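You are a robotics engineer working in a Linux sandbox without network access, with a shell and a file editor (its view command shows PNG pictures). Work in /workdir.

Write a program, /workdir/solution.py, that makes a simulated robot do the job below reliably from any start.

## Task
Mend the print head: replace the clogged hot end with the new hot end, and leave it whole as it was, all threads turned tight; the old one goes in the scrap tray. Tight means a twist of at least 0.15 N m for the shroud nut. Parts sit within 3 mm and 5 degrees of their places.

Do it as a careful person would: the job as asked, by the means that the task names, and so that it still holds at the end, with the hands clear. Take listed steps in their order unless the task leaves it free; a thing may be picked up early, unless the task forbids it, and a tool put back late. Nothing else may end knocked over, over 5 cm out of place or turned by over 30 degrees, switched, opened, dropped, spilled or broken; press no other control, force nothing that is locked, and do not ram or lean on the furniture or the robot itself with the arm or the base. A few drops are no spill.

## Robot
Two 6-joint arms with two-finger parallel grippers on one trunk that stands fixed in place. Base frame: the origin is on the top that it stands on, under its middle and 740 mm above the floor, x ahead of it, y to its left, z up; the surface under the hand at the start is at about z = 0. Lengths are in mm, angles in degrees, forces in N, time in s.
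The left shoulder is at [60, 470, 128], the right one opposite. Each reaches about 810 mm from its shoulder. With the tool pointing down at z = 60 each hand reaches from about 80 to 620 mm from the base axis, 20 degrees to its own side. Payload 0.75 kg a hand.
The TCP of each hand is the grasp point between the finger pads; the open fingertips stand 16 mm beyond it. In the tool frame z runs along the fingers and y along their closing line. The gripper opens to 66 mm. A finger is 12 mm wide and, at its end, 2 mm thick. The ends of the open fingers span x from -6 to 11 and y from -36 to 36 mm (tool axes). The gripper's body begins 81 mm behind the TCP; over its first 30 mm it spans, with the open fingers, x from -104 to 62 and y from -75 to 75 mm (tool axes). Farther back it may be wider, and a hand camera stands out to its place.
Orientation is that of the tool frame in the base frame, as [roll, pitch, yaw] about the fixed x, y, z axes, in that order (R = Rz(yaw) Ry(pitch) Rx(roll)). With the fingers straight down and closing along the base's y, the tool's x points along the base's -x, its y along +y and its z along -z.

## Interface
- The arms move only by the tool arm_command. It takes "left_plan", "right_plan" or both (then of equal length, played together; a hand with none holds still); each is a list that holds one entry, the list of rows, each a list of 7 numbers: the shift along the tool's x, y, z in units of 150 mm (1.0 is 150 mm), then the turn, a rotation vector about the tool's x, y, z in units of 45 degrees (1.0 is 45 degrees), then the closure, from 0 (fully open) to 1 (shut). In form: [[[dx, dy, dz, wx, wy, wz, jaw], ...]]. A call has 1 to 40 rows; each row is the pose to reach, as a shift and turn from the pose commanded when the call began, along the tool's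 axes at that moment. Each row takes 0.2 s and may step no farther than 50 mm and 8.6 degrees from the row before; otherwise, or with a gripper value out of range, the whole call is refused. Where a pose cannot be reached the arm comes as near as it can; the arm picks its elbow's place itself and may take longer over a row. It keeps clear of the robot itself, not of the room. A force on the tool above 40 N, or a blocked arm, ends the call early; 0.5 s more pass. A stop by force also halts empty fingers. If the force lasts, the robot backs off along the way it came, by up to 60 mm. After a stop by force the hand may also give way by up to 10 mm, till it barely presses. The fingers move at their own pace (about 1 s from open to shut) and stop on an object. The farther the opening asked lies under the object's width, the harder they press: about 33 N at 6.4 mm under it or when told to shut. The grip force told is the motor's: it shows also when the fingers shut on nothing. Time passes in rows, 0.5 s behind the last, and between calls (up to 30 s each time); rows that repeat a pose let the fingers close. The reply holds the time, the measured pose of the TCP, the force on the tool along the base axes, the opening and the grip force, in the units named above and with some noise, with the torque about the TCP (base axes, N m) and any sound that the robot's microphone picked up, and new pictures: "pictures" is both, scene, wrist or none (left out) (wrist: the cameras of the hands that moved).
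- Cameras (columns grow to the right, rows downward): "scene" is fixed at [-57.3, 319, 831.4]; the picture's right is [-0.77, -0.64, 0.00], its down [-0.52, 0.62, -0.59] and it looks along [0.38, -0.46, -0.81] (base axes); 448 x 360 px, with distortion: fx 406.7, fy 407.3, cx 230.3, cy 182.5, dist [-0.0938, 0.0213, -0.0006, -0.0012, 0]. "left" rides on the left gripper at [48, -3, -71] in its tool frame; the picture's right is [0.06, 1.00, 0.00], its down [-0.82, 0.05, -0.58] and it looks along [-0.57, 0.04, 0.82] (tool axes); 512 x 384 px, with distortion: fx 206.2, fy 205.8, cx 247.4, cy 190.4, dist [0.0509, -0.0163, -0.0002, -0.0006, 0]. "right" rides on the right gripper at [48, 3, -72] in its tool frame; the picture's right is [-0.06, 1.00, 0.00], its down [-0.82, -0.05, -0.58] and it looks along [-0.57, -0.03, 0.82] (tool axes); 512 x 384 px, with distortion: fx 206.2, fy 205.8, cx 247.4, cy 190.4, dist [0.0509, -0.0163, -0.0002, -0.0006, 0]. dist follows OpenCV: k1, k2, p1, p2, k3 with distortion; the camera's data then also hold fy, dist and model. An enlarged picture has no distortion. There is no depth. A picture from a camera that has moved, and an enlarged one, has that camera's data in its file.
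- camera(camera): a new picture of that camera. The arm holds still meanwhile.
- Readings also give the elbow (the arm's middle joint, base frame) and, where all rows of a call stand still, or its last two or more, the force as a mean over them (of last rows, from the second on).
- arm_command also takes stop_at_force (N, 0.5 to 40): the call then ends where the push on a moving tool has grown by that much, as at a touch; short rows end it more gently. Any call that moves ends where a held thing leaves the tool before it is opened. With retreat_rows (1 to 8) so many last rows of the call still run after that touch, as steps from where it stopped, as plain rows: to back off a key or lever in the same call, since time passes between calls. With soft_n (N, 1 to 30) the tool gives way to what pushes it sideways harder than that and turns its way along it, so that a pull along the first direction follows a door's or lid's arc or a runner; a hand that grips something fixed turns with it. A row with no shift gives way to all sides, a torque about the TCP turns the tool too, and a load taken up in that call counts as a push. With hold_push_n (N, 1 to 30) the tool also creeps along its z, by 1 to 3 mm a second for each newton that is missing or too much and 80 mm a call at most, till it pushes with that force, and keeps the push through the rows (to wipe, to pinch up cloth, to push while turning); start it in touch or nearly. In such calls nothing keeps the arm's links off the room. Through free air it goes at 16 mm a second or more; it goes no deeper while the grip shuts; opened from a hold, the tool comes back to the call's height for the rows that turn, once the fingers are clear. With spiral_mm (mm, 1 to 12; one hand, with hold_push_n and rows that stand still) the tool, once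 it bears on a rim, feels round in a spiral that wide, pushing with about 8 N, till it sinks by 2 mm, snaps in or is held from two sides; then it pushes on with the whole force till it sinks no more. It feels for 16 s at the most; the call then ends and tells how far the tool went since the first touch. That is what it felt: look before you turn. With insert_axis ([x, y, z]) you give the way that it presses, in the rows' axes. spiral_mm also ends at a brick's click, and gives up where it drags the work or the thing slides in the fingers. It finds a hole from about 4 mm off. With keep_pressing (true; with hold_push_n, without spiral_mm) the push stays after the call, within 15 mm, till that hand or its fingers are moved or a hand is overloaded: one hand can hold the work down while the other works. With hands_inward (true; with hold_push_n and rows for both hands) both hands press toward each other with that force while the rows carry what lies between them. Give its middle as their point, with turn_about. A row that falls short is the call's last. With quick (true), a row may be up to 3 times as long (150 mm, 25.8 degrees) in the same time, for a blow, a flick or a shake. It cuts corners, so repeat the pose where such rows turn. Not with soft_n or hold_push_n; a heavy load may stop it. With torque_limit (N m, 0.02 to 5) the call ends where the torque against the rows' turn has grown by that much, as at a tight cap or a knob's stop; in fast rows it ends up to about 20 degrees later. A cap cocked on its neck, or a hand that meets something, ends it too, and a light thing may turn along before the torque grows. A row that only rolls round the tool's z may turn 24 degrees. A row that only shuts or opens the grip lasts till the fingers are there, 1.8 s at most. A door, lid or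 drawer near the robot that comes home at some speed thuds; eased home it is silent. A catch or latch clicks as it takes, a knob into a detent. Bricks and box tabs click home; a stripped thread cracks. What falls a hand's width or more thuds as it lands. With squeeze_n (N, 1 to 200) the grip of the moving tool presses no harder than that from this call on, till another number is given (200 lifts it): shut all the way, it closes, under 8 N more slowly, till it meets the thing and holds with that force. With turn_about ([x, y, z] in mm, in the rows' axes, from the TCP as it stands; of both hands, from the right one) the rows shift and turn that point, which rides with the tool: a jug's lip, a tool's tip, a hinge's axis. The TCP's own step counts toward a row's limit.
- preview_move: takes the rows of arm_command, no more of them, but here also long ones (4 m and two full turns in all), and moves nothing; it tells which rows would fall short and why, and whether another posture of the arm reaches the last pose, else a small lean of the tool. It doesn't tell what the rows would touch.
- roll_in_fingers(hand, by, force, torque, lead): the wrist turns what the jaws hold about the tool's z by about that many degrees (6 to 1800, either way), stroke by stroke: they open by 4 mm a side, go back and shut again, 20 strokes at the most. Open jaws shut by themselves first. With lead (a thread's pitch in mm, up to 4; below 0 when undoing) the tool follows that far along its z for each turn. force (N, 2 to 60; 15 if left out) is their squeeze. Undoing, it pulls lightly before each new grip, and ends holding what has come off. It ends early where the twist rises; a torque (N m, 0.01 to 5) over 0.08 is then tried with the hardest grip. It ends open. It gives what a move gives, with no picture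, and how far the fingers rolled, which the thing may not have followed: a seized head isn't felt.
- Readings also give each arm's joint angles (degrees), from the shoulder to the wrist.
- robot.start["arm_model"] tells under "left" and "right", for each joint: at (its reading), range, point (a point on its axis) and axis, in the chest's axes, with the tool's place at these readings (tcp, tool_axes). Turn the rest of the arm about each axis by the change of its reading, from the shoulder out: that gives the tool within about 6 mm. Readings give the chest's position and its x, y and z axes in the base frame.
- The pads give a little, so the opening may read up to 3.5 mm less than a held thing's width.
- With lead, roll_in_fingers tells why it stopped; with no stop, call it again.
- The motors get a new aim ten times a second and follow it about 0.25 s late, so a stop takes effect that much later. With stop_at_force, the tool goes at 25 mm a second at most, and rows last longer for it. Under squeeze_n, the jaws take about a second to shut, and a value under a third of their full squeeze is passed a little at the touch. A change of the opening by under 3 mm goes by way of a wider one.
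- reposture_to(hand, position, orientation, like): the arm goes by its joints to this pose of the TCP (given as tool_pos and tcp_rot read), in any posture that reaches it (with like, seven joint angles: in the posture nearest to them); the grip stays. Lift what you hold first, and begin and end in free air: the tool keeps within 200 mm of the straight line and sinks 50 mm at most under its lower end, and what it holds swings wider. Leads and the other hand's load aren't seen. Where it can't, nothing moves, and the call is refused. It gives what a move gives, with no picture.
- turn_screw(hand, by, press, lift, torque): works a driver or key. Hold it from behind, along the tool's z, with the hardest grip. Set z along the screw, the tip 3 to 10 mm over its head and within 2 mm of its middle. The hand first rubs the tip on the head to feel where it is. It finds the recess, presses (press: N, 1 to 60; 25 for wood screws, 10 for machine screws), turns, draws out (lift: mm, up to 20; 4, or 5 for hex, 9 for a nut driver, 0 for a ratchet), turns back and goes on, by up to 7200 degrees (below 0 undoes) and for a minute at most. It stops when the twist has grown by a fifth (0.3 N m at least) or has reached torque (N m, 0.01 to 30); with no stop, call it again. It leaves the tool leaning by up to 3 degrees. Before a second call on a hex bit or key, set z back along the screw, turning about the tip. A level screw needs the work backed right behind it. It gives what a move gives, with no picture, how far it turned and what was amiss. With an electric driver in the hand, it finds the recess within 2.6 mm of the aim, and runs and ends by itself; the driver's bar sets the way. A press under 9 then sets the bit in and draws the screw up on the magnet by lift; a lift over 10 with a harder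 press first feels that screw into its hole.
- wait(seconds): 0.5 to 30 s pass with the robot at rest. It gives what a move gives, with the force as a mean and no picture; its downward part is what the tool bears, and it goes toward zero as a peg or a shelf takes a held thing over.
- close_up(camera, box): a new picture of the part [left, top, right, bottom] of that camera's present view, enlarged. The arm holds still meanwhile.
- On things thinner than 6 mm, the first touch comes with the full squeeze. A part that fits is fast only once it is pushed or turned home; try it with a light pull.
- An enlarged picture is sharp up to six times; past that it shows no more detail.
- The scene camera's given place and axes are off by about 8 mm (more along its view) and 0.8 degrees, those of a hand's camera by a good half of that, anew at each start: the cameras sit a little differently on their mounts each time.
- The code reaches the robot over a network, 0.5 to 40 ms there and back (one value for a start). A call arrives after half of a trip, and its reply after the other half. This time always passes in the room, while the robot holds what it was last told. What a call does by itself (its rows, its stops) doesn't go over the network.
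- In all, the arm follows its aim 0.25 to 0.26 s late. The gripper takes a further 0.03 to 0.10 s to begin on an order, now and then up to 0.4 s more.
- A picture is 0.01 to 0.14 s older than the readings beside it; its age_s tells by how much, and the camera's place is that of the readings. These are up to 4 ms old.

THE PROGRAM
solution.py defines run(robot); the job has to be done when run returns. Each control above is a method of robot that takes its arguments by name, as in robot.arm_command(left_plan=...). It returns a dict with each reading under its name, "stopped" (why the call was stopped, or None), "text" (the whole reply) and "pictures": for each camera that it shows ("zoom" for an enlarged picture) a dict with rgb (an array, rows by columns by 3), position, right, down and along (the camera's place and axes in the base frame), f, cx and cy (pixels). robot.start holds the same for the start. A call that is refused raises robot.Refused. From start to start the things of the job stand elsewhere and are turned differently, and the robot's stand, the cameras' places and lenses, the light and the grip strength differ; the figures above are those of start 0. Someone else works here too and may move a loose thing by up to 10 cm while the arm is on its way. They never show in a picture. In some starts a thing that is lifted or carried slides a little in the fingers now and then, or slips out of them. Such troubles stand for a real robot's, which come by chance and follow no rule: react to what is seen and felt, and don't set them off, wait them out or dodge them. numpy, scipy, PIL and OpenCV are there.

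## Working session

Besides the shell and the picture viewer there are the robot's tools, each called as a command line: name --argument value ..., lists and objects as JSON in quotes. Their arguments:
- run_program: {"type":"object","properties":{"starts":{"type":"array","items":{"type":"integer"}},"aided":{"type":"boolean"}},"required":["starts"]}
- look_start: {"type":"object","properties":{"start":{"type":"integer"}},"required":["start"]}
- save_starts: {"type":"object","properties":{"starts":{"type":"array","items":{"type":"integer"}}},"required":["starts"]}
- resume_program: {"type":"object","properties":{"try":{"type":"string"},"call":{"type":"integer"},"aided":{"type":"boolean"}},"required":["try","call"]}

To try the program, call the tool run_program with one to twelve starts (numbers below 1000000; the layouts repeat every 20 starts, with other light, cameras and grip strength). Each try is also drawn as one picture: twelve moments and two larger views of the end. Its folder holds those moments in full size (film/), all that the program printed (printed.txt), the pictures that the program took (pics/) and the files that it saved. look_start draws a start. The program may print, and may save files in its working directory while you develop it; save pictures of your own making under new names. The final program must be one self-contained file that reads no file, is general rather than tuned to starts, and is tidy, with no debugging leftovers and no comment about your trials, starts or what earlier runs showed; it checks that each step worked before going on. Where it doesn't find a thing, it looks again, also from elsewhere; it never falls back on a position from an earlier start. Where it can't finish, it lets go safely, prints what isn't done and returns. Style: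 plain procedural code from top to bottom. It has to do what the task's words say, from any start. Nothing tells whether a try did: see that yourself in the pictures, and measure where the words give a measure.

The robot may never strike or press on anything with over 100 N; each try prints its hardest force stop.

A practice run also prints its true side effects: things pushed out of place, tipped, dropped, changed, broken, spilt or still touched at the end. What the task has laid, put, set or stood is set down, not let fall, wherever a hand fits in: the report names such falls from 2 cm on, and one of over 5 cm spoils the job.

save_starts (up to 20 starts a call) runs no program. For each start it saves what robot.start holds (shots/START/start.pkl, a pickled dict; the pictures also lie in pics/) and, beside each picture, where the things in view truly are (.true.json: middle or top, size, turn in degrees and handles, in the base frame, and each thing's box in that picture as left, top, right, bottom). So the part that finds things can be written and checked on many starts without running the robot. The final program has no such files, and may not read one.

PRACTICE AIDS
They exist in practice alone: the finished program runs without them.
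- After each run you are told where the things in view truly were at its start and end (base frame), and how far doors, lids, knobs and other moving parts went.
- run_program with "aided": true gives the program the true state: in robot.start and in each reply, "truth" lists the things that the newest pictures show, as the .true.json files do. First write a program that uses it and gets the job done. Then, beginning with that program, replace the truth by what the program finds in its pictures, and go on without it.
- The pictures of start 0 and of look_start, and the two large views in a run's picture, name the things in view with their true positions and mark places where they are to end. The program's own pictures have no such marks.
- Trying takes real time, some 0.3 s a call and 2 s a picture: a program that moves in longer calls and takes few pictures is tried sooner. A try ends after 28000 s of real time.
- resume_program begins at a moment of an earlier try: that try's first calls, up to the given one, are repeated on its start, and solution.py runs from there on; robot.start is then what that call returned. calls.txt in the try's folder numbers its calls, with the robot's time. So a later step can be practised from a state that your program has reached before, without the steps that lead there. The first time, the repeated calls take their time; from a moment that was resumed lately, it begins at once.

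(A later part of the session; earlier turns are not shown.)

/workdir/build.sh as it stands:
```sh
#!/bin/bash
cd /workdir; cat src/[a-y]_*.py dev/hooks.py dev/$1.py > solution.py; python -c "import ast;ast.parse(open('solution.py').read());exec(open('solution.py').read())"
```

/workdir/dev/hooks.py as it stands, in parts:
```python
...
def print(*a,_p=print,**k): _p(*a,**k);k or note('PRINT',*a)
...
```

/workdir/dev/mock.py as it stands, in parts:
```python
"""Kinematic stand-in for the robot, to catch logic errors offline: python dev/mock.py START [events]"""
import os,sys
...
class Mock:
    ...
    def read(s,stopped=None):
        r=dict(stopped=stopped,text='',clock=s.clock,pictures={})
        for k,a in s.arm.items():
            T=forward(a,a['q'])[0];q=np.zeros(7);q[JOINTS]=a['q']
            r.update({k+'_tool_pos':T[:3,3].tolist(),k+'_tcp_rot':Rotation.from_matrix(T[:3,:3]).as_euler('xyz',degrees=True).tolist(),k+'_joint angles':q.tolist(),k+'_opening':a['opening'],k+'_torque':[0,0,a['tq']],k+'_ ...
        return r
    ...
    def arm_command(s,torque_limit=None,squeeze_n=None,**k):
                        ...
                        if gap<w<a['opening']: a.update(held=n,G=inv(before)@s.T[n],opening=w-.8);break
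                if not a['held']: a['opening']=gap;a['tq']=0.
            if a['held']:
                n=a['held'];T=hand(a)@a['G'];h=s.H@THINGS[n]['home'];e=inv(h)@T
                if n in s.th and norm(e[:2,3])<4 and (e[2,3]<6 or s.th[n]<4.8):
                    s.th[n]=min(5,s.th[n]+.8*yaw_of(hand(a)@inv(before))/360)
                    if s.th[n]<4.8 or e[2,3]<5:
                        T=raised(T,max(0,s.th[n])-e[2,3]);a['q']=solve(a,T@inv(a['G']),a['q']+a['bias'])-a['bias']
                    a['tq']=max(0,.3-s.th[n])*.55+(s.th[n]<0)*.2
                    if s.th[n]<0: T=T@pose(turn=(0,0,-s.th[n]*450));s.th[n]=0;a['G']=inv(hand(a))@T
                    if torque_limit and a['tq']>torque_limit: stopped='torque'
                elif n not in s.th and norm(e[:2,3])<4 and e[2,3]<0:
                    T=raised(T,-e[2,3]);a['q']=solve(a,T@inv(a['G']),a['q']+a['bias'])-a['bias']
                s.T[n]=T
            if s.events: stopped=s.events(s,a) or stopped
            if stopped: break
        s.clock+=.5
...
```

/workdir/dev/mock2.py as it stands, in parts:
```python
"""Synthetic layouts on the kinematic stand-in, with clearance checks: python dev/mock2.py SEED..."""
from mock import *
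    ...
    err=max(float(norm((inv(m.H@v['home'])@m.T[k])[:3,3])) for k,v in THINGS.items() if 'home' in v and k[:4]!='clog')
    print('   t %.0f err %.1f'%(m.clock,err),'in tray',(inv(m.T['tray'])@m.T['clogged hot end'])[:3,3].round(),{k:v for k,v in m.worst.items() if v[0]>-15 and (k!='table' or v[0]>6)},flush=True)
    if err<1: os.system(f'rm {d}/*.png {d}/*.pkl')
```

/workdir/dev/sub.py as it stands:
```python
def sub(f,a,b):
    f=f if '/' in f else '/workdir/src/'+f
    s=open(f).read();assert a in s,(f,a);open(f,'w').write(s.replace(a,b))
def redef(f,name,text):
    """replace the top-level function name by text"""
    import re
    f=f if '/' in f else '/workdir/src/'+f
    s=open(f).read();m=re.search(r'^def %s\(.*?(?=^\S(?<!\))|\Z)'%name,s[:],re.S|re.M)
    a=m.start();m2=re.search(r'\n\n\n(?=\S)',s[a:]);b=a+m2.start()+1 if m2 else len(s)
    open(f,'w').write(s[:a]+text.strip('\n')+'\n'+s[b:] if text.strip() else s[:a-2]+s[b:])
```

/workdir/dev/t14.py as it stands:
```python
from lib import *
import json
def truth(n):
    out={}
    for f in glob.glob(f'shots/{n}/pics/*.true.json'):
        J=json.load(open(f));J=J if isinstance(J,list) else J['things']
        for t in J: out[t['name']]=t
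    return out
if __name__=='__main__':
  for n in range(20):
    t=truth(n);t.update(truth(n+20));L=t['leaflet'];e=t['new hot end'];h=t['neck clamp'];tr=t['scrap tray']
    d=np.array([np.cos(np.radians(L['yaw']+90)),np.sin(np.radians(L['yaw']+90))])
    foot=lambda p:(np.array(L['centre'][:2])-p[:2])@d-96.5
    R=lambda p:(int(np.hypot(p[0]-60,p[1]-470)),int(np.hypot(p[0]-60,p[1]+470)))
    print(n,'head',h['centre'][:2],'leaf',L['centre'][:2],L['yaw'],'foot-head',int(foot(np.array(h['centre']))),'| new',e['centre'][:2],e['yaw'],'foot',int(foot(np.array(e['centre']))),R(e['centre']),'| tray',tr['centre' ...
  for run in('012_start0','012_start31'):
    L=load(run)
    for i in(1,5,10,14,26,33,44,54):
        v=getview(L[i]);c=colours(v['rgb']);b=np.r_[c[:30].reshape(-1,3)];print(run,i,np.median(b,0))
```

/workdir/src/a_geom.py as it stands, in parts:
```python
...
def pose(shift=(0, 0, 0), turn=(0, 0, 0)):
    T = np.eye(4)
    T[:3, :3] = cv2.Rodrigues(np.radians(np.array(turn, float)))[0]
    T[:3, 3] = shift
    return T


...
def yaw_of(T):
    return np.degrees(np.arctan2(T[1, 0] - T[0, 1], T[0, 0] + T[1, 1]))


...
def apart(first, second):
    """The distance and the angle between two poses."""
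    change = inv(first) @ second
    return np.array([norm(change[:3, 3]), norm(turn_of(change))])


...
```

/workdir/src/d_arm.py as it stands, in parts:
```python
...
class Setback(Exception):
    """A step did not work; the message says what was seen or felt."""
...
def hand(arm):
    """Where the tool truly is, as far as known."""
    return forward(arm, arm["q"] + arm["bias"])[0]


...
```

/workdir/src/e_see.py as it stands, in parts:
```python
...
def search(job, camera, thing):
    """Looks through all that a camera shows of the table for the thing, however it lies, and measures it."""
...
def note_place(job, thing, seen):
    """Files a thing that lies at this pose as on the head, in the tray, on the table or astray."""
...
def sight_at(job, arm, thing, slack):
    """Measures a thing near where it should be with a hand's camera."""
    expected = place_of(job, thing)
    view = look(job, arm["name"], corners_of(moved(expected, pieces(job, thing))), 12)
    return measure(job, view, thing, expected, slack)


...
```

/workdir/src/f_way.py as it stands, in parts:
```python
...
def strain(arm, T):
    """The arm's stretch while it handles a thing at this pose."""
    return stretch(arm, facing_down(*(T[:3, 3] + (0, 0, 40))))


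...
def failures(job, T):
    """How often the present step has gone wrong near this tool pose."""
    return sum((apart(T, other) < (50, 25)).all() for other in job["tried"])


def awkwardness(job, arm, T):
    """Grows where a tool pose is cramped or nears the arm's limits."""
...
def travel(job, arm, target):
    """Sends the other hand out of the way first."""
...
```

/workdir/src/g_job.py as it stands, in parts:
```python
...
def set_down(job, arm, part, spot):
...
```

```bash
cd /workdir; grep -n -B40 -m1 "doesn't come tight" /tmp/mock1002/notes.txt | cut -c1-170
```

```text
405-[316 513s] measure #107 head(table) 0.99 -> [-0.  0.  0.] [-0.  0. -0.]
406-[317 515s] move l [356.   38.6  99.6] [  0.    0.1 168.4] err [-0.2 -0.1  0.1] 
407-[318 515s] measure #108 left nut(head) 0.98 o0.91 -> [0.  0.  0.1] [-0.  0.  0.]
408-[319 515s] measure #109 head(table) 0.97 -> [ 0. -0. -0.] [ 0. -0.  0.]
409-[320 517s] move l [356.1  38.5  79.7] [  0.1   0.1 168.4] err [-0.2 -0.1  0. ] 
410-[320 517s] settle err [-0.2 -0.1  0. ] [-0.  0. -0.]
411-[321 518s] roll -28 q6 -164.8 [356.1  38.6  79.7] [  0.    0.1 140.8] F[0, 0, 0] T[0, 0, np.float64(0.0)] op 21.2 ff 0
412-[322 518s] settle err [-0.3 -0.4 -0.3] [-0.1  0.   0. ]
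413-[323 522s] roll 330 q6 164.8 [356.2  38.6  79.7] [ -0.    0.1 110.4] F[0, 0, 0] T[0, 0, 0.0] op 33.0 ff 0
414-[323 522s] settle err [-0.6 -0.6 -0.3] [-0.   0.  -0.4]
415-[324 525s] roll -330 q6 -164.8 [356.1  38.6  78.9] [  0.    0.1 140.8] F[0, 0, 0] T[0, 0, np.float64(0.0)] op 21.2 ff 0
416-[325 526s] settle err [-0.3 -0.4 -0.3] [-0.1  0.   0. ]
417-[326 530s] roll 330 q6 164.8 [356.2  38.6  78.9] [ -0.    0.1 110.4] F[0, 0, 0] T[0, 0, 0.0] op 33.0 ff 0
418-[326 530s] settle err [-0.6 -0.6 -0.3] [-0.   0.  -0.4]
419-[327 533s] roll -330 q6 -164.8 [356.   38.7  78.2] [  0.1   0.  140.8] F[0, 0, 0] T[0, 0, np.float64(0.0)] op 21.2 ff 0
420-[328 534s] settle err [-0.4 -0.3 -0.3] [-0.   0.1  0. ]
421-[329 537s] roll 330 q6 164.8 [355.9  38.9  78.2] [  0.1   0.  110.4] F[0, 0, 0] T[0, 0, 0.0] op 33.0 ff 0
422-[329 537s] settle err [-0.8 -0.3 -0.3] [ 0.1  0.1 -0.4]
423-[330 541s] roll -330 q6 -164.8 [355.8  39.1  77.5] [  0.2  -0.  140.8] F[0, 0, 0] T[0, 0, np.float64(0.0)] op 21.2 ff 0
424-[331 541s] settle err [-0.7  0.1 -0.3] [0.1 0.1 0. ]
425-[332 545s] roll 330 q6 164.8 [355.7  39.3  77.5] [  0.3  -0.  110.4] F[0, 0, 0] T[0, 0, 0.0] op 33.0 ff 0
426-[333 546s] settle err [-0.1 -0.2 -0.3] [ 0.1 -0.1 -0. ]
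427-[334 550s] roll -330 q6 -164.8 [356.5  39.   76.7] [ -0.1  -0.1 140.7] F[0, 0, 0] T[0, 0, np.float64(0.0)] op 21.2 ff 0
428-[335 550s] settle err [ 0.1  0.  -0.3] [ 0.1 -0.1 -0. ]
429-[336 554s] roll 330 q6 164.8 [356.5  39.1  76.7] [ -0.   -0.2 110.3] F[0, 0, 0] T[0, 0, 0.0] op 33.0 ff 0
430-[336 554s] settle err [-0.2 -0.1 -0.3] [ 0.1 -0.1 -0.4]
431-[337 557s] roll -330 q6 -164.8 [356.4  39.2  76. ] [  0.   -0.2 140.7] F[0, 0, 0] T[0, 0, np.float64(0.0)] op 21.2 ff 0
432-[338 558s] settle err [-0.   0.3 -0.3] [ 0.1 -0.  -0. ]
433-[339 562s] roll 330 q6 164.8 [356.3  39.4  76. ] [  0.1  -0.2 110.3] F[0, 0, 0] T[0, 0, 0.0] op 33.0 ff 0
434-[339 562s] settle err [-0.4  0.3 -0.3] [ 0.2 -0.  -0.4]
435-[340 565s] roll -330 q6 -164.8 [356.1  39.6  75.3] [  0.1  -0.3 140.7] F[0, 0, 0] T[0, 0, np.float64(0.0)] op 21.2 ff 0
436-[341 566s] settle err [-0.3  0.7 -0.3] [ 0.2  0.  -0. ]
437-[342 569s] roll 330 q6 164.8 [356.1  39.8  75.3] [  0.2  -0.3 110.3] F[0, 0, 0] T[0, 0, 0.0] op 33.0 ff 0
438-[342 569s] settle err [-0.7  0.6 -0.3] [ 0.3  0.1 -0.4]
439-[343 572s] STOP arm_command torque
440-[343 572s] roll -330 q6 -46.9 [355.9  39.7  74.8] [   0.1    0.3 -101.4] F[0, 0, 0] T[0, 0, np.float64(0.1250910485817274)] op 21.2 ff 0
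441-[344 573s] settle err [-1.   2.1 -0.3] [ 0.3  0.1 -0. ]
442-[345 575s] roll 212 q6 164.6 [355.9  40.   74.8] [  0.3  -0.3 110.1] F[0, 0, 0] T[0, 0, 0.0] op 33.0 ff 0
443-[346 576s] settle err [-0.5  0.8 -0.3] [ 0.4  0.  -0.2]
444-[347 576s] measure #110 left nut(head) 0.06 0.04 0.03 0.05 -> NONE
445:[348 576s] PRINT Setback: the left nut doesn't come tight.
```

```bash
cd /workdir; python - <<'EOF'
s=open('dev/mock.py').read()
s=s.replace("""                    a['tq']=max(0,.3-s.th[n])""","""                    if s.th[n]<4.8: T=pose((*h[:2,3],T[2,3]),(0,0,yaw_of(T)));a['G']=inv(hand(a))@T
                    a['tq']=max(0,.3-s.th[n])""")
open('dev/mock.py','w').write(s)
s=open('dev/mock2.py').read()
s=s.replace("and (k!='table' or v[0]>6)","and (k!='table' or v[0]>6) and (k!='clogged hot end/tray' or v[0]>3)")
open('dev/mock2.py','w').write(s)
EOF
python dev/mock2.py 1002 $(seq 1004 1030) > /tmp/m_a.txt 2>&1 & python dev/mock2.py $(seq 1031 1058) > /tmp/m_b.txt 2>&1; wait
```

```text
Still running in the background as job /tmp/bash_jobs.1000/a2b8bc6c19ec (pid 9455).
```

```bash
sleep 560; cat /tmp/m_a.txt /tmp/m_b.txt | grep -v "is mended" | uniq -c | cut -c7-200
```

```text
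1 == seed 1002 head [357.  10.] new [413. 105.] -91 tray [ 244. -255.] 168 leaflet [574.  -5.]
1    t 727 err 0.0 in tray [-0. -0.  4.] {}
1 == seed 1004 head [357. -40.] new [ 363. -213.] 159 tray [ 218. -206.] -23 leaflet [ 588. -129.]
1    t 710 err 0.0 in tray [0. 0. 4.] {}
1 == seed 1005 head [307. 110.] new [385. -15.] 155 tray [ 405. -214.] 172 leaflet [583. 186.]
1    t 763 err 0.0 in tray [ 0. -0.  4.] {}
1 == seed 1006 head [307.  60.] new [198. 189.] 128 tray [ 298. -273.] -82 leaflet [529.   6.]
1    t 728 err 0.0 in tray [-0.  0.  4.] {}
1 == seed 1007 head [207. 110.] new [296.  21.] 71 tray [  57. -193.] 175 leaflet [462.  46.]
1    t 752 err 0.0 in tray [ 0. -0.  4.] {'trunk': (-7.3, 309)}
1 == seed 1008 head [257. 110.] new [310. -10.] 8 tray [127. -71.] 72 leaflet [471. 231.]
1    t 725 err 0.0 in tray [-0.  0.  4.] {'trunk': (12.0, 319)}
1 == seed 1009 head [357.  10.] new [193. -94.] 179 tray [  68. -223.] 21 leaflet [555. -34.]
1    t 724 err 0.0 in tray [0. 0. 4.] {}
1 == seed 1010 head [357.  60.] new [435. -88.] 25 tray [  93. -208.] -39 leaflet [554. 183.]
1    t 775 err 0.0 in tray [-0. -0.  4.] {}
1 == seed 1011 head [257.  60.] new [ 319. -142.] -38 tray [ 149. -242.] -150 leaflet [493. -25.]
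1    t 747 err 0.0 in tray [-0. -0.  4.] {}
1 == seed 1012 head [357. 110.] new [243. -31.] 48 tray [ 476. -160.] 74 leaflet [573. 202.]
1    t 740 err 0.0 in tray [-1. -0.  4.] {}
1 == seed 1013 head [207. -40.] new [182. 118.] -155 tray [ 226. -299.] 30 leaflet [465. -45.]
1    t 729 err 0.0 in tray [0. 0. 4.] {}
1 == seed 1014 head [307.  60.] new [294. 256.] -127 tray [ 257. -254.] 167 leaflet [587. 183.]
1    t 735 err 0.0 in tray [ 0. -0.  4.] {}
1 == seed 1015 head [307.  60.] new [211. -93.] 52 tray [ 352. -218.] 75 leaflet [591. 119.]
1    t 756 err 0.0 in tray [0. 0. 4.] {}
1 == seed 1016 head [357.  10.] new [110.  29.] -152 tray [ 350. -226.] 4 leaflet [584.  36.]
1    t 734 err 0.0 in tray [0. 0. 4.] {'trunk': (-11.3, 353)}
1 == seed 1017 head [407. 110.] new [222. 196.] 169 tray [280. -96.] -39 leaflet [694. 141.]
1 == seed 1031 head [407. 110.] new [225. 256.] 71 tray [ 104. -121.] 163 leaflet [628. 219.]
1    t 738 err 0.0 in tray [-0. -0.  4.] {}
1 == seed 1032 head [307.  10.] new [ 318. -110.] 46 tray [ 413. -290.] 173 leaflet [592. 108.]
1    t 713 err 0.0 in tray [-0.  0.  4.] {}
1 == seed 1033 head [307. 110.] new [403.   2.] 104 tray [ 190. -149.] -153 leaflet [589. 147.]
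1    t 728 err 0.0 in tray [ 0. -0.  4.] {}
1 == seed 1034 head [357.  10.] new [ 276. -196.] 84 tray [ 451. -323.] 22 leaflet [578. 104.]
1    t 722 err 0.0 in tray [ 0. -0.  4.] {}
1 == seed 1035 head [207.  10.] new [ 185. -127.] 135 tray [ 174. -261.] -103 leaflet [425. 103.]
1    t 732 err 0.0 in tray [-0. -0.  4.] {}
1 == seed 1036 head [257. 110.] new [159. 253.] 11 tray [183. -93.] 87 leaflet [516. 199.]
1    t 725 err 0.0 in tray [0. 0. 4.] {}
1 == seed 1037 head [257.  10.] new [368. -26.] 79 tray [264. 283.] 112 leaflet [539. 135.]
1    t 721 err 0.0 in tray [-0.  0.  4.] {}
1 == seed 1038 head [307. -40.] new [ 310. -175.] -58 tray [ 266. -371.] -137 leaflet [502. -18.]
1    t 695 err 0.0 in tray [-0.  0.  4.] {}
1 == seed 1039 head [307.  60.] new [407. -61.] -122 tray [ 319. -169.] -137 leaflet [554. 129.]
1    t 761 err 0.0 in tray [0. 0. 4.] {}
1 == seed 1040 head [257. 110.] new [318. -62.] 144 tray [ 178. -168.] 143 leaflet [519. 160.]
1    t 755 err 0.0 in tray [ 0. -0.  4.] {}
1 == seed 1041 head [407.  10.] new [171.   5.] -107 tray [ 492. -275.] -84 leaflet [686.   4.]
1    t 760 err 0.0 in tray [-0.  0.  4.] {'fingers/new hot end': (1.1, 447)}
1 == seed 1042 head [357.  10.] new [182. -74.] -143 tray [ 222. -177.] -40 leaflet [606.  76.]
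1    t 719 err 0.0 in tray [0. 0. 4.] {}
1 == seed 1043 head [357. -40.] new [ 215. -115.] -60 tray [ 254. -236.] -61 leaflet [589.  53.]
1    t 699 err 0.0 in tray [-0.  0.  4.] {}
1 == seed 1044 head [257. 110.] new [261. 253.] 101 tray [ 269. -120.] -15 leaflet [501.  36.]
1    t 727 err 0.0 in tray [-0.  0.  4.] {'trunk': (2.9, 301)}
1 == seed 1045 head [357.  10.] new [196. -29.] 39 tray [ 164. -164.] -96 leaflet [620.  31.]
```

```bash
cd /workdir; for a in 1008:319 1044:301 1000:350 1016:353 1041:447; do s=${a%:*}; t=${a#*:}; echo == $a; awk -v t=$t '{x=$2; gsub(/s\]/,"",x); if (x+0>t-7 && x+0<t+7) print}' /tmp/mock$s/notes.txt | grep -v settle | cut -c1-130; done
```

```text
== 1008:319
[185 320s] move l [ 78.  -50.2  81.6] [  0.    0.  -18.3] err [-0.2  0.1  0.1] 
[186 320s] measure #61 tray(table) 0.9 o0.98 -> [-4.5 -0.2 -3.5] [-0.1 -0.   0.2]
[187 322s] move l [129.  -71.9  58.3] [ -0.    0.  -18.1] err [-0.1  0.   0.3] 
[188 322s] measure #62 clogged hot end(left) 0.98 o0.99 -> [-0.  0.  0.] [ 0.1  0.1 -0.1]
[189 325s] move l [129.  -72.   41.2] [  0.1   0.1 -18.1] err [-0.1  0.   0.3] F[0, 0, 0] T[0, 0, 0.0] op 21.2 ff 0
== 1044:301
[180 300s] move l [100.   57.6  53.9] [  0.1   0.  -90. ] err [ 0.   0.1 -0.1] 
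[181 300s] measure #59 clogged hot end(left) 0.97 o0.98 -> [-0.  0. -0.] [ 0.   0.  -0.1]
[182 302s] move l [100.   57.6  36.9] [  0.1   0.  -89.9] err [ 0.   0.  -0.1] F[0, 0, 0] T[0, 0, 0.0] op 21.2 ff 0
[183 304s] move l [100.   57.5  19.9] [  0.1   0.  -89.9] err [ 0.  -0.  -0.1] F[0, 0, 0] T[0, 0, 0.0] op 21.2 ff 0
[185 307s] move l [100.   57.6  54. ] [  0.1   0.  -89.9] err [0.  0.1 0. ] 
[186 307s] measure #60 clogged hot end(astray) 0.97 o0.97 -> [ 0.  -0.   3.8] [0.  0.1 0. ]
[186 307s] set_down === left clogged hot end on table [100.   60.   -0.3] [-0.   0.  90.1]
== 1000:350
[202 351s] move r [ 57.4 -86.6  77.5] [ -0.   -0.  -33.1] err [ 0. -0. -0.] 
[203 351s] measure #63 tray(table) 0.86 o0.98 -> [-0.5 -0.3  0.2] [ 0.1  0.  -0. ]
[204 354s] move r [ 103.5 -117.1   57.8] [ -0.   -0.  -33.1] err [ 0. -0. -0.] 
[205 354s] measure #64 clogged hot end(right) 0.98 o0.98 -> [-0.  -0.1  0. ] [0.1 0.1 0. ]
[206 356s] move r [ 103.5 -117.2   40.7] [  0.2   0.  -33.1] err [ 0.1 -0.  -0. ] F[0, 0, 0] T[0, 0, 0.0] op 21.2 ff 0
== 1016:353
[198 349s] move r [ 209.8 -370.2  199.7] [-0. -0.  0.] err [-0.2 -0.2 -0.3] 
[199 353s] move l [111.8  30.6  75.3] [ 0.  -0.  28.1] err [-0.1 -0.  -0.1] 
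[200 353s] measure #63 new hot end(table) 0.98 o0.95 -> [-0.4  0.   0.3] [ 0.   0.1 -0. ]
[201 355s] move l [112.2  30.7  47.5] [ 0. -0. 28.] err [-0.1 -0.1 -0.1] 
[202 355s] measure #64 new hot end(table) 0.98 o0.97 -> [-0. -0.  0.] [ 0.   0.1 -0. ]
[203 357s] move l [112.2  30.7  23.7] [ 0. -0. 28.] err [-0.1 -0.1 -0.1] 
[205 359s] move l [112.2  30.8  35.6] [ 0. -0. 28.] err [-0.   0.  -0.1] F[0, 0, 0] T[0, 0, 0.0] op 21.2 ff 0
[205 359s] pick_up === left new hot end on left [ 2.4  0.  23.9] [-180.   -0.    0.]
== 1041:447
[258 443s] wiggle z 58.4 err [-0.2 -0.1  0. ] F[0, 0, 0] T[0, 0, 0.0] op 13.2 ff 0
[259 446s] wiggle z 58.3 err [ 0.2 -0.6  5. ] F[0, 0, 0] T[0, 0, 0.0] op 13.2 ff 0
[259 446s] lower clamp -0.1
[261 448s] move l [406.9   5.9  86.2] [ -0.3  -0.3 -90. ] err [-0.1 -0.1  0.2] 
[262 448s] measure #82 clamp(astray) 0.9 o0.98 -> [-0.1  0.5  0.1] [ 0.1  0.  -0. ]
[263 448s] measure #83 head(table) 0.96 -> [ 0. -0.  0.] [ 0.  0. -0.]
[263 448s] mount === left clamp on head [-0.  -0.  -0.1] [0.2 0.1 0. ]
[263 448s] STEP True
[263 448s] CHECKPOINT bring fan head
[264 453s] move l [381.5 149.5  63.7] [  -0.   -0. -180.] err [ 0.  -0.3 -0.1] 
[265 453s] measure #84 fan(table) 1.0 o0.99 -> [-0.8  0.7 -0.4] [-0.1  0.1  0. ]
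```

```bash
cd /workdir; python - <<'EOF'
import sys;sys.path.insert(0,'dev')
from sub import sub,redef
redef('g_job.py','scrap','''
def scrap(job, arm, part):
    """Looks at the tray from over its handier end, then lays the held part in its middle."""
    tray, grip, step_back = job["things"]["tray"], inv(part["at"]), pose((55, 0, -50))

    def spot(yaw):
        return tray["at"] @ pose((0, 0, 4), (0, 0, yaw))

    def trouble(yaw):
        tools = [spot(yaw) @ grip, spot(yaw) @ grip @ step_back]
        return 2 * abs(abs(yaw) - 90) + sum(awkwardness(job, arm, T) + 200 * failures(job, T) for T in tools)

    handiest = min((-105, -90, -75, 75, 90, 105), key=trouble)
    job["tried"].append(spot(handiest) @ grip @ step_back)
    travel(job, arm, job["tried"][-1])
    seen, _ = sight_at(job, arm, tray, [3, 3, 3, 1, 1, 8])
    if seen is None or apart(tray["at"], seen)[0] > 15:
        tray["on"] = None
        raise Setback("the tray isn't where it was")
    note_place(job, tray, seen)
    set_down(job, arm, part, spot(handiest))
''')
EOF
sleep 500
```

```text
(no output)
```

```bash
sleep 200; cat /tmp/m_a.txt /tmp/m_b.txt | grep -c "is mended"; cat /tmp/m_a.txt /tmp/m_b.txt | grep -v "is mended" | uniq | awk '/^==/{h=$0;next} !/\{\}$/{if(h)print h; h=""; print}' | cut -c1-200; pgrep -f mock2 | wc -l
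```

```text
56
== seed 1007 head [207. 110.] new [296.  21.] 71 tray [  57. -193.] 175 leaflet [462.  46.]
   t 752 err 0.0 in tray [ 0. -0.  4.] {'trunk': (-7.3, 309)}
== seed 1008 head [257. 110.] new [310. -10.] 8 tray [127. -71.] 72 leaflet [471. 231.]
   t 725 err 0.0 in tray [-0.  0.  4.] {'trunk': (12.0, 319)}
== seed 1016 head [357.  10.] new [110.  29.] -152 tray [ 350. -226.] 4 leaflet [584.  36.]
   t 734 err 0.0 in tray [0. 0. 4.] {'trunk': (-11.3, 353)}
== seed 1030 head [257. -40.] new [97. 12.] -75 tray [ 221. -305.] 153 leaflet [ 478. -107.]
   t 743 err 0.0 in tray [-0. -0.  4.] {'trunk': (5.5, 338)}
== seed 1041 head [407.  10.] new [171.   5.] -107 tray [ 492. -275.] -84 leaflet [686.   4.]
   t 760 err 0.0 in tray [-0.  0.  4.] {'fingers/new hot end': (1.1, 447)}
== seed 1044 head [257. 110.] new [261. 253.] 101 tray [ 269. -120.] -15 leaflet [501.  36.]
   t 727 err 0.0 in tray [-0.  0.  4.] {'trunk': (2.9, 301)}
== seed 1046 head [207. 110.] new [107. 265.] 113 tray [  83. -216.] -95 leaflet [433.  38.]
   t 746 err 0.0 in tray [-0. -2.  4.] {'trunk': (6.6, 331)}
0
```

```bash
cd /workdir; for a in 1030:338 1046:331; do s=${a%:*}; t=${a#*:}; echo == $a; awk -v t=$t '{x=$2; gsub(/s\]/,"",x); if (x+0>t-7 && x+0<t+7) print}' /tmp/mock$s/notes.txt | grep -v settle | cut -c1-130; done; ./build.sh x6; (python dev/mock2.py 1008 1000 > /tmp/m_a.txt 2>&1 & python dev/mock2.py 1046 1007 > /tmp/m_b.txt 2>&1; wait); cat /tmp/m_a.txt /tmp/m_b.txt
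```

```text
== 1030:338
[191 333s] move r [105.6 -21.8  84.7] [ 24.6 -19.  102.7] err [ 0.  -0.1 -0.2] 
[192 333s] measure #62 new hot end(table) 0.96 o0.97 -> [ 0.2  0.1 -0.1] [-0.1  0.2  0.1]
[193 335s] move r [102.6  -9.7  59.7] [ 24.7 -18.9 102.8] err [ 0.1  0.  -0.1] 
[194 335s] measure #63 new hot end(table) 0.97 o0.98 -> [0.1 0.  0.2] [ 0.   0.1 -0. ]
[195 337s] move r [97.7  8.7 22.7] [ 24.7 -18.9 102.8] err [ 0.1  0.1 -0.1] 
[197 340s] move r [97.8  8.6 34.6] [ 24.6 -18.9 102.8] err [ 0.  -0.1 -0. ] F[0, 0, 0] T[0, 0, 0.0] op 21.2 ff 0
[197 340s] pick_up === right new hot end on right [ 8.   0.1 21.7] [175.   0. -42.]
[198 343s] move r [100.8 -92.6  52.7] [ 24.7 -18.9 102.8] err [ 0.   0.  -0.2] 
[199 343s] measure #64 new hot end(right) 0.97 o0.98 -> [ 0.1 -0.   0.2] [-0.   0.1  0. ]
== 1046:331
[191 327s] move l [210.  370.1 199.8] [-0.   0.1  0. ] err [ 0.   0.1 -0.2] 
[192 332s] move r [101.4  13.1  75.7] [  0.  -0. -45.] err [ 0. -0. -0.] 
[193 332s] measure #63 clogged hot end(table) 0.98 o0.96 -> [-0.4  0.3 -0.2] [-0.1  0.   0. ]
[194 334s] move r [101.4  12.6  47.5] [  0.   -0.  -44.9] err [-0.  0.  0.] 
[195 334s] measure #64 clogged hot end(table) 0.98 o0.96 -> [-0.   0.   0.1] [-0.1  0.   0. ]
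[196 336s] move r [101.4  12.6  23.7] [  0.   -0.  -44.9] err [-0.  0.  0.] 
== seed 1008 head [257. 110.] new [310. -10.] 8 tray [127. -71.] 72 leaflet [471. 231.]
The print head is mended.
   t 715 err 0.0 in tray [0. 0. 4.] {'trunk': (4.0, 325)}
== seed 1000 head [257.  60.] new [261. 184.] -59 tray [ 101. -115.] -123 leaflet [546. 160.]
The print head is mended.
   t 746 err 0.0 in tray [-0. -0.  4.] {'trunk': (-3.5, 355)}
== seed 1046 head [207. 110.] new [107. 265.] 113 tray [  83. -216.] -95 leaflet [433.  38.]
The print head is mended.
   t 746 err 0.0 in tray [-0. -2.  4.] {'trunk': (6.6, 331)}
== seed 1007 head [207. 110.] new [296.  21.] 71 tray [  57. -193.] 175 leaflet [462.  46.]
The print head is mended.
   t 752 err 0.0 in tray [ 0. -0.  4.] {'trunk': (-7.3, 309)}
```

```bash
cd /workdir; grep "set_down\|pick_up" /tmp/mock1046/notes.txt | cut -c1-130 | head -16; grep -h "set_down.*on table" runs/03[23]_*/notes.txt | awk '{print $5,$6,$7,$8,$9,$10,$11,$12,$13,$14,$15,$16,$17,$18,$19}' | grep "hot end" | cut -c1-100; cd dev; python - <<'EOF'
from mock import *
for n in range(0,20,3):
    m=Mock(n);a=m.arm['left'];b=m.arm['right']
    print(n,a['points'][:3].round(),[ (round(strain(a,pose((x,y,0))),3),round(strain(b,pose((x,y,0))),3)) for x,y in((100,15),(175,0),(205,0),(250,0))]) if n<4 else 0
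EOF
```

```text
[79 134s] pick_up === left right nut on left [-0.4 -0.2 19.7] [ -3.3 179.9  -0.3]
[86 144s] set_down === left right nut on table [204.9 224.9  -0.5] [-0.  -0.  94.6]
[118 210s] pick_up === left left nut on left [ 0.1 -0.3 19.8] [ 86.6 157.7   0.3]
[125 221s] set_down === left left nut on table [175.  284.9  -0.5] [  0.    0.  157.7]
[135 239s] pick_up === left shroud on left [ 3.5 -0.  20.1] [-180.    -0.     0.1]
[142 251s] set_down === left shroud on table [174.7 -15.1   0.1] [ 0. -0. 90.]
[151 262s] pick_up === left fan on left [ 3.5 -0.  19. ] [180.   -0.1   0. ]
[158 273s] set_down === left fan on table [159.9 224.9  -0.3] [-0.   0.   0.1]
[167 285s] pick_up === left clamp on left [ 3.5  0.1 23.5] [127.2 127.3  -0.1]
[174 296s] set_down === left clamp on table [114.9 -75.1   0.2] [ 0.  -0.   0.1]
[183 308s] pick_up === left clogged hot end on left [ 2.6 -0.  24. ] [-180.    -0.     0.1]
[190 323s] set_down === left clogged hot end on table [99.6 14.9 -0.2] [ -0.   0. 135.]
[198 339s] pick_up === right clogged hot end on right [ 2.5  0.  24. ] [-180.   -0.    0.]
[207 354s] set_down === right clogged hot end on tray [-0.1  0.1  3.1] [  0.    0.1 -90. ]
[215 368s] pick_up === left new hot end on left [ 2.5  0.1 23.9] [180.   0.   0.]
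[239 402s] pick_up === left clamp on left [ 3.5 -0.1 23.6] [127.2 127.3  -0. ]
left clogged hot end on table [175.5 -44.9 0.3] [-0. 0. -1.2]   
right new hot end on table [175. -44.1 0.1] [ 0. -0. -47.]  
left clogged hot end on table [162. -31.3 0. ] [ -0. 0. -45.5] 
left clogged hot end on table [235.5 -45.3 -0.7] [ 0. -0. 0.1]  
right new hot end on table [160.9 -15. 0.4] [ 0. -0. 152.7]  
left clogged hot end on table [175.5 -46.5 -0. ] [-0. 0. -0.1]  
left clogged hot end on table [176.5 -0.6 -1.2] [ 0. -0. 0.2]  
left clogged hot end on table [191.7 -45.8 -0.4] [ 0. -0. 1.]  
right new hot end on table [191. -44.9 -0.8] [ 0. 0. -8.3]  
left clogged hot end on table [175.6 45.4 -0.8] [-0. -0. -0.2]   
left clogged hot end on table [174.9 -45.5 0.2] [ 0. -0. 0.1]  
right new hot end on table [176.5 -44.3 -1. ] [ -0. -0. -21.4] 
left clogged hot end on table [175.8 -45.2 -0.3] [-0. -0. -0.5]   
right new hot end on table [176. -43.8 -0.1] [ -0. 0. 140.9]  
left clogged hot end on table [176.9 -45.2 -0.3] [-0. -0. -0.7]   
left clogged hot end on table [191.6 -45. -0.8] [-0. -0. -1.]   
right new hot end on table [174.8 -45. 0.6] [ -0. -0. 116.2]  
left clogged hot end on table [190.4 -44.4 -0.8] [ 0. -0. 0.3]  
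right new hot end on table [190.9 -44.6 -0.3] [ 0. -0. -28.5]  
left clogged hot end on table [145.5 30.7 -0.5] [-0. 0. -0.7]   
right new hot end on table [131.5 30.9 -0.4] [ -0. -0. 171.2]  
left clogged hot end on table [176. -0.9 -0.2] [-0. -0. -1.3]   
right new hot end on table [177.9 1. 0.2] [ 0. 0. -32.4]  
left clogged hot end on table [206.5 -1.3 -0.7] [ -0. 0. -44.9]  
left clogged hot end on table [162. 0.5 0.6] [ 0. -0. -45.7]  
left clogged hot end on table [177.6 -45.6 0.2] [ 0. -0. -0.8]  
right new hot end on table [175.2 -43.9 -0.3] [ 0. 0. -47.1]  
left clogged hot end on table [175.1 -46. -0.2] [-0. -0. -0.1]   
left clogged hot end on table [176.1 -45.7 0.8] [ 0. -0. 0.4]  
right new hot end on table [175.7 -43.4 -1. ] [ 0. 0. -20.9] Traceback (most recent call last):
  File "<stdin>", line 1, in <module>
  File "/workdir/dev/mock.py", line 5, in <module>
    from lib import *
ModuleNotFoundError: No module named 'lib'
```

```bash
cd /workdir; python - <<'EOF'
import glob,re
for d in sorted(glob.glob('runs/03[23]_*')):
    o=[]
    for l in open(d+'/notes.txt'):
        m=re.search(r'set_down === (\w+) (.*) on table \[\s*([-\d.]+)\s+([-\d.]+)',l)
        if m: o.append('%s:%s(%.0f,%.0f)'%(m[1][0],m[2][:5],float(m[3]),float(m[4])))
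    print(d[-3:],' '.join(o))
EOF
```

```text
100 l:right(280,179) l:left (161,74) l:shrou(206,194) l:fan(116,134) l:clamp(294,239) l:clogg(176,-45) r:new h(175,-44)
101 l:right(296,164) l:left (161,74) l:shrou(221,194) l:fan(131,150) l:clamp(310,223) l:clogg(162,-31)
102 l:right(279,179) l:left (145,106) l:shrou(206,193) l:fan(309,238) l:clamp(116,181) l:clogg(236,-45) r:new h(161,-15)
103 l:right(222,179) l:left (147,179) l:shrou(193,254) l:fan(102,149) l:clamp(104,253) l:clogg(176,-46)
104 l:right(281,179) l:left (207,89) l:shrou(207,193) l:fan(147,105) l:clamp(296,239) l:clogg(176,-1)
105 l:right(175,164) l:left (116,179) l:shrou(206,238) l:clamp(160,300)
106 l:right(237,179) l:left (177,178) l:shrou(102,194) l:fan(266,239) l:clamp(192,254) l:clogg(192,-46) r:new h(191,-45)
107 l:right(328,179) l:left (205,90) l:shrou(252,193) l:fan(162,150) l:clamp(341,238) l:clogg(176,45)
108 l:right(265,179) l:left (146,103) l:shrou(191,193) l:fan(310,224) l:clamp(102,164) l:clogg(175,-46) r:new h(176,-44)
109 l:right(280,179) l:left (162,74) l:shrou(206,193) l:fan(116,133) l:clamp(295,238) l:clogg(176,-45) r:new h(176,-44)
110 l:right(281,164) l:left (162,75) l:shrou(206,195) l:fan(311,224) l:clamp(117,132) l:clogg(177,-45)
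111 l:right(280,177) l:left (146,105) l:shrou(205,194) l:fan(310,239) l:clamp(116,178) l:clogg(192,-45) r:new h(175,-45)
112 r:right(190,-74) l:left (281,120) l:shrou(191,75) l:fan(356,133) l:clamp(237,180)
113 l:right(236,178) l:left (176,180) l:shrou(101,149) l:fan(266,238) l:clamp(189,254) l:clogg(190,-44) r:new h(191,-45) l:fan(265,239)
114 l:right(280,164) l:left (160,75) l:shrou(205,193) l:fan(116,134) l:clamp(296,224) l:clogg(146,31) r:new h(132,31)
115 l:right(220,163) l:left (162,179) l:shrou(250,239) l:fan(101,149) l:clamp(146,238)
116 l:right(325,165) l:left (206,88) l:shrou(250,194) l:fan(355,223) l:clamp(147,106) l:clogg(176,-1) r:new h(178,1)
117 l:right(325,179) l:left (206,89) l:shrou(250,194) l:fan(161,149) l:clamp(340,237) l:clogg(206,-1)
118 r:right(205,-103) l:left (220,120) l:shrou(146,148) l:fan(250,178) l:clamp(205,254)
119 l:right(281,179) l:left (161,73) l:shrou(205,194) l:fan(116,135) l:clamp(296,238) l:clogg(162,0)
120 l:right(281,179) l:left (162,74) l:shrou(205,194) l:fan(116,134) l:clamp(295,239) l:clogg(178,-46) r:new h(175,-44)
123 l:right(222,180) l:left (146,178) l:shrou(221,269) l:fan(101,150) l:clamp(116,239) l:clogg(175,-46)
125 l:right(176,164) l:left (116,178) l:shrou(205,237) l:fan(116,254) l:clamp(205,-32)
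128 l:right(265,178) l:left (146,103) l:shrou(191,193) l:fan(295,238) l:clamp(101,165) l:clogg(176,-46) r:new h(176,-43)
```

```bash
cd /workdir; cat dev/x11.py; ./build.sh x11
```

```text
# deliberate drops: the fingers open at a random moment of a carry
_rng=np.random.default_rng();_mv=move;_go=go_over;DROP=dict(on=False,n=0)
def go_over(job,arm,target):
    held=things_on(job,arm['name'])
    DROP['on']=bool(held) and DROP['n']<6 and _rng.random()<0.3 and held[0]['name']
    try: _go(job,arm,target)
    finally: DROP['on']=False
_cmd=command
def command(arm,rows,aim,**o):
    if DROP['on']:
        rows=np.array(rows);k=_rng.integers(0,max(1,len(rows)-4));rows[k:k+3,6]=max(0,1-(arm['opening']+6)/66)
        DROP['n']+=1;note('PRINT DROP',DROP['on'],k,len(rows));DROP['on']=False
    return _cmd(arm,rows,aim,**o)
_run=run
def run(robot):
    DROP['n']=0;_run(robot)
run=guarded(run)
```

run_program --starts '[22,25,29,31,34,38]' --aided true

```text
start 22: the program ran to its end; ended at 948 s after 529 calls; force stops 0; side effects: none; picture: runs/034_start22/film.png
truly, at the start (base frame, mm): new hot end middle [384.0, -121.0, 11.0], turned 152.0 degrees; neck clamp middle [307.0, 60.0, 43.0], turned -90.0 degrees; cooling fan middle [279.0, 60.0, 46.0], turned -90.0 degrees; fan shroud middle [282.0, 60.0, 46.0], turned -90.0 degrees; shroud nut middle [307.0, 89.0, 62.0], turned -90.0 degrees; shroud nut middle [307.0, 31.0, 62.0], turned -90.0 degrees; clogged hot end middle [275.0, 60.0, 29.0], turned -90.0 degrees; scrap top [205.0, -148.0, 4.0], turned -115.0 degrees; leaflet middle [537.0, 81.0, 133.0], turned -91.0 degrees; scrap tray middle [205.0, -148.0, 12.0], turned -115.0 degrees
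truly, at the end (base frame, mm): new hot end middle [275.0, 60.0, 29.0], turned -90.0 degrees; neck clamp middle [307.0, 60.0, 43.0], turned -90.0 degrees; cooling fan middle [279.0, 60.0, 46.0], turned -90.0 degrees; fan shroud middle [282.0, 60.0, 46.0], turned -90.0 degrees; shroud nut middle [307.0, 89.0, 62.0], turned -5.0 degrees; shroud nut middle [307.0, 31.0, 62.0], turned 51.0 degrees; clogged hot end middle [201.0, -145.0, 15.0], turned -115.0 degrees; scrap top [205.0, -147.0, 4.0], turned -115.0 degrees; scrap tray middle [205.0, -147.0, 12.0], turned -115.0 degrees; leaflet middle [537.0, 81.0, 133.0], turned -91.0 degrees
The print head is mended.

start 25: the program ran to its end; ended at 1829 s after 861 calls; force stops 0; side effects: none; picture: runs/034_start25/film.png
truly, at the start (base frame, mm): new hot end middle [195.0, -86.0, 11.0], turned -82.0 degrees; neck clamp middle [207.0, 60.0, 43.0], turned -90.0 degrees; cooling fan middle [179.0, 60.0, 46.0], turned -90.0 degrees; fan shroud middle [182.0, 60.0, 46.0], turned -90.0 degrees; shroud nut middle [207.0, 89.0, 62.0], turned -90.0 degrees; shroud nut middle [207.0, 31.0, 62.0], turned -90.0 degrees; clogged hot end middle [175.0, 60.0, 29.0], turned -90.0 degrees; leaflet middle [400.0, 5.0, 133.0], turned -94.0 degrees; scrap tray middle [30.0, -167.0, 12.0], turned 147.0 degrees
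truly, at the end (base frame, mm): new hot end middle [175.0, 60.0, 29.0], turned -90.0 degrees; neck clamp middle [207.0, 60.0, 43.0], turned 90.0 degrees; cooling fan middle [179.0, 60.0, 46.0], turned -180.0 degrees; fan shroud middle [182.0, 60.0, 46.0], turned -90.0 degrees; shroud nut middle [207.0, 89.0, 62.0], turned -69.0 degrees; shroud nut middle [207.0, 31.0, 62.0], turned 156.0 degrees; clogged hot end middle [27.0, -168.0, 15.0], turned -33.0 degrees; scrap top [30.0, -166.0, 4.0], turned 147.0 degrees; scrap tray middle [30.0, -166.0, 12.0], turned 147.0 degrees; leaflet middle [413.0, 4.0, 133.0], turned -93.0 degrees
Setback: the clamp has slipped.
Setback: the fan has slipped.
Setback: the left nut has slipped.
Setback: the left nut has slipped.
Setback: the left arm fell short.
Setback: the left arm fell short.
Setback: the left nut has slipped.
Setback: the left nut has slipped.
The print head is mended.

start 29: the program ran to its end; ended at 1176 s after 628 calls; force stops 0; side effects: none; picture: runs/034_start29/film.png
truly, at the start (base frame, mm): new hot end middle [294.0, -63.0, 11.0], turned 96.0 degrees; neck clamp middle [307.0, 60.0, 43.0], turned -90.0 degrees; cooling fan middle [279.0, 60.0, 46.0], turned -90.0 degrees; fan shroud middle [282.0, 60.0, 46.0], turned -90.0 degrees; shroud nut middle [307.0, 89.0, 62.0], turned -90.0 degrees; shroud nut middle [307.0, 31.0, 62.0], turned -90.0 degrees; clogged hot end middle [275.0, 60.0, 29.0], turned -90.0 degrees; scrap top [226.0, -215.0, 4.0], turned -116.0 degrees; scrap tray middle [226.0, -215.0, 12.0], turned -116.0 degrees; leaflet middle [581.0, -48.0, 133.0], turned -91.0 degrees
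truly, at the end (base frame, mm): new hot end middle [275.0, 60.0, 29.0], turned -90.0 degrees; neck clamp middle [307.0, 60.0, 43.0], turned -90.0 degrees; cooling fan middle [279.0, 60.0, 46.0], turned -90.0 degrees; fan shroud middle [283.0, 60.0, 46.0], turned -90.0 degrees; shroud nut middle [307.0, 89.0, 62.0], turned -41.0 degrees; shroud nut middle [307.0, 31.0, 62.0], turned 178.0 degrees; clogged hot end middle [225.0, -213.0, 15.0], turned -115.0 degrees; scrap top [227.0, -215.0, 4.0], turned -116.0 degrees; scrap tray middle [227.0, -215.0, 12.0], turned -116.0 degrees
Setback: the fan has slipped.
Setback: the clamp has slipped.
Setback: the clogged hot end has slipped.
Setback: the shroud has slipped.
Setback: the shroud has slipped.
The print head is mended.

start 31: the program ran to its end; ended at 6351 s after 1515 calls; force stops 1, the hardest at 45 N; side effects: ph nut0 on the floor; picture: runs/034_start31/film.png
truly, at the start (base frame, mm): new hot end middle [381.0, -15.0, 11.0], turned -19.0 degrees; neck clamp middle [307.0, 60.0, 43.0], turned -90.0 degrees; cooling fan middle [279.0, 60.0, 46.0], turned -90.0 degrees; fan shroud middle [282.0, 60.0, 46.0], turned -90.0 degrees; shroud nut middle [307.0, 89.0, 62.0], turned -90.0 degrees; shroud nut middle [307.0, 31.0, 62.0], turned -90.0 degrees; clogged hot end middle [275.0, 60.0, 29.0], turned -90.0 degrees; scrap top [356.0, -286.0, 4.0], turned -103.0 degrees; scrap tray middle [356.0, -286.0, 12.0], turned -103.0 degrees; leaflet middle [527.0, 73.0, 133.0], turned -92.0 degrees
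truly, at the end (base frame, mm): new hot end middle [275.0, 60.0, 29.0], turned -90.0 degrees; neck clamp middle [307.0, 60.0, 43.0], turned -90.0 degrees; cooling fan middle [279.0, 60.0, 46.0], turned -90.0 degrees; fan shroud middle [283.0, 60.0, 46.0], turned -90.0 degrees; shroud nut middle [-114.0, 515.0, -733.0], turned 69.0 degrees; shroud nut middle [307.0, 89.0, 62.0], turned 137.0 degrees; clogged hot end middle [360.0, -284.0, 15.0], turned 77.0 degrees; scrap top [357.0, -286.0, 4.0], turned -103.0 degrees; scrap tray middle [357.0, -286.0, 12.0], turned -103.0 degrees; leaflet middle [527.0, 73.0, 133.0], turned -92.0 degrees
Setback: the shroud has slipped.
Setback: the clamp has slipped.
Setback: the new hot end has slipped.
Setback: the left arm fell short.
Setback: something is in the fingers' way to the fan.
Setback: stopped in row 7 (left hand): the force on the tool passed its limit at 45 N (the readings are from after the stop); the commanded pose is now the measured one.
Setback: the left nut lies elsewhere now.
Setback: the right nut isn't where it was.
Setback: the right nut is nowhere to be seen.
Setback: the right nut is nowhere to be seen.
Setback: the right nut is nowhere to be seen.
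Setback: the right nut is nowhere to be seen.
Setback: the right nut is nowhere to be seen.
Setback: the right nut is nowhere to be seen.
Setback: the right nut is nowhere to be seen.
Setback: the right nut is nowhere to be seen.
Setback: the right nut is nowhere to be seen.
Setback: the right nut is nowhere to be seen.
Setback: the right nut is nowhere to be seen.
Setback: the right nut is nowhere to be seen.
Setback: the right nut is nowhere to be seen.
Setback: the right nut is nowhere to be seen.
Setback: the right nut is nowhere to be seen.
Setback: the right nut is nowhere to be seen.
Setback: the right nut is nowhere to be seen.
Setback: the right nut is nowhere to be seen.
Setback: the right nut is nowhere to be seen.
Not done: tighten the right nut; check the tray.

start 34: the program ran to its end; ended at 1425 s after 701 calls; force stops 0; side effects: none; picture: runs/034_start34/film.png
truly, at the start (base frame, mm): new hot end middle [318.0, -69.0, 11.0], turned 37.0 degrees; neck clamp middle [307.0, 60.0, 43.0], turned -90.0 degrees; cooling fan middle [279.0, 60.0, 46.0], turned -90.0 degrees; fan shroud middle [282.0, 60.0, 46.0], turned -90.0 degrees; shroud nut middle [307.0, 89.0, 62.0], turned -90.0 degrees; shroud nut middle [307.0, 31.0, 62.0], turned -90.0 degrees; clogged hot end middle [275.0, 60.0, 29.0], turned -90.0 degrees; scrap top [182.0, -85.0, 4.0], turned -173.0 degrees; scrap tray middle [182.0, -85.0, 12.0], turned -173.0 degrees; leaflet middle [566.0, 61.0, 133.0], turned -93.0 degrees
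truly, at the end (base frame, mm): new hot end middle [275.0, 60.0, 29.0], turned -89.0 degrees; neck clamp middle [307.0, 60.0, 43.0], turned -90.0 degrees; cooling fan middle [279.0, 60.0, 46.0], turned -90.0 degrees; fan shroud middle [283.0, 60.0, 46.0], turned -90.0 degrees; shroud nut middle [307.0, 89.0, 62.0], turned -47.0 degrees; shroud nut middle [307.0, 31.0, 62.0], turned -83.0 degrees; clogged hot end middle [181.0, -80.0, 15.0], turned -173.0 degrees; scrap top [182.0, -85.0, 4.0], turned -173.0 degrees; scrap tray middle [182.0, -85.0, 12.0], turned -173.0 degrees
Setback: the shroud has slipped.
Setback: the new hot end lies elsewhere now.
Setback: the clamp has slipped.
Setback: the shroud has slipped.
Setback: the right nut has slipped.
Setback: the right nut has slipped.
Setback: the right nut lies elsewhere now.
Setback: the right nut has slipped.
Setback: the right nut lies elsewhere now.
Setback: the right nut lies elsewhere now.
The print head is mended.

start 38: the program ran to its end; ended at 1395 s after 692 calls; force stops 0; side effects: none; picture: runs/034_start38/film.png
truly, at the start (base frame, mm): new hot end middle [48.0, -104.0, 11.0], turned 173.0 degrees; neck clamp middle [257.0, 10.0, 43.0], turned -90.0 degrees; cooling fan middle [229.0, 10.0, 46.0], turned -90.0 degrees; fan shroud middle [232.0, 10.0, 46.0], turned -90.0 degrees; shroud nut middle [257.0, 39.0, 62.0], turned -90.0 degrees; shroud nut middle [257.0, -19.0, 62.0], turned -90.0 degrees; clogged hot end middle [225.0, 10.0, 29.0], turned -90.0 degrees; scrap top [310.0, -160.0, 4.0], turned -33.0 degrees; scrap tray middle [310.0, -160.0, 12.0], turned -33.0 degrees; leaflet middle [547.0, 0.0, 133.0], turned -90.0 degrees
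truly, at the end (base frame, mm): new hot end middle [225.0, 10.0, 29.0], turned -90.0 degrees; neck clamp middle [257.0, 10.0, 43.0], turned -90.0 degrees; cooling fan middle [229.0, 10.0, 46.0], turned -90.0 degrees; fan shroud middle [233.0, 10.0, 46.0], turned -90.0 degrees; shroud nut middle [257.0, 39.0, 62.0], turned 108.0 degrees; shroud nut middle [257.0, -19.0, 62.0], turned -145.0 degrees; clogged hot end middle [313.0, -155.0, 15.0], turned 147.0 degrees; scrap top [310.0, -160.0, 4.0], turned -33.0 degrees; scrap tray middle [310.0, -160.0, 12.0], turned -33.0 degrees
Setback: the right nut has slipped.
Setback: the right nut lies elsewhere now.
Setback: the right nut has slipped.
Setback: the shroud has slipped.
Setback: the shroud has slipped.
Setback: the shroud has slipped.
Setback: the shroud has slipped.
Setback: the left nut lies elsewhere now.
The print head is mended.
```

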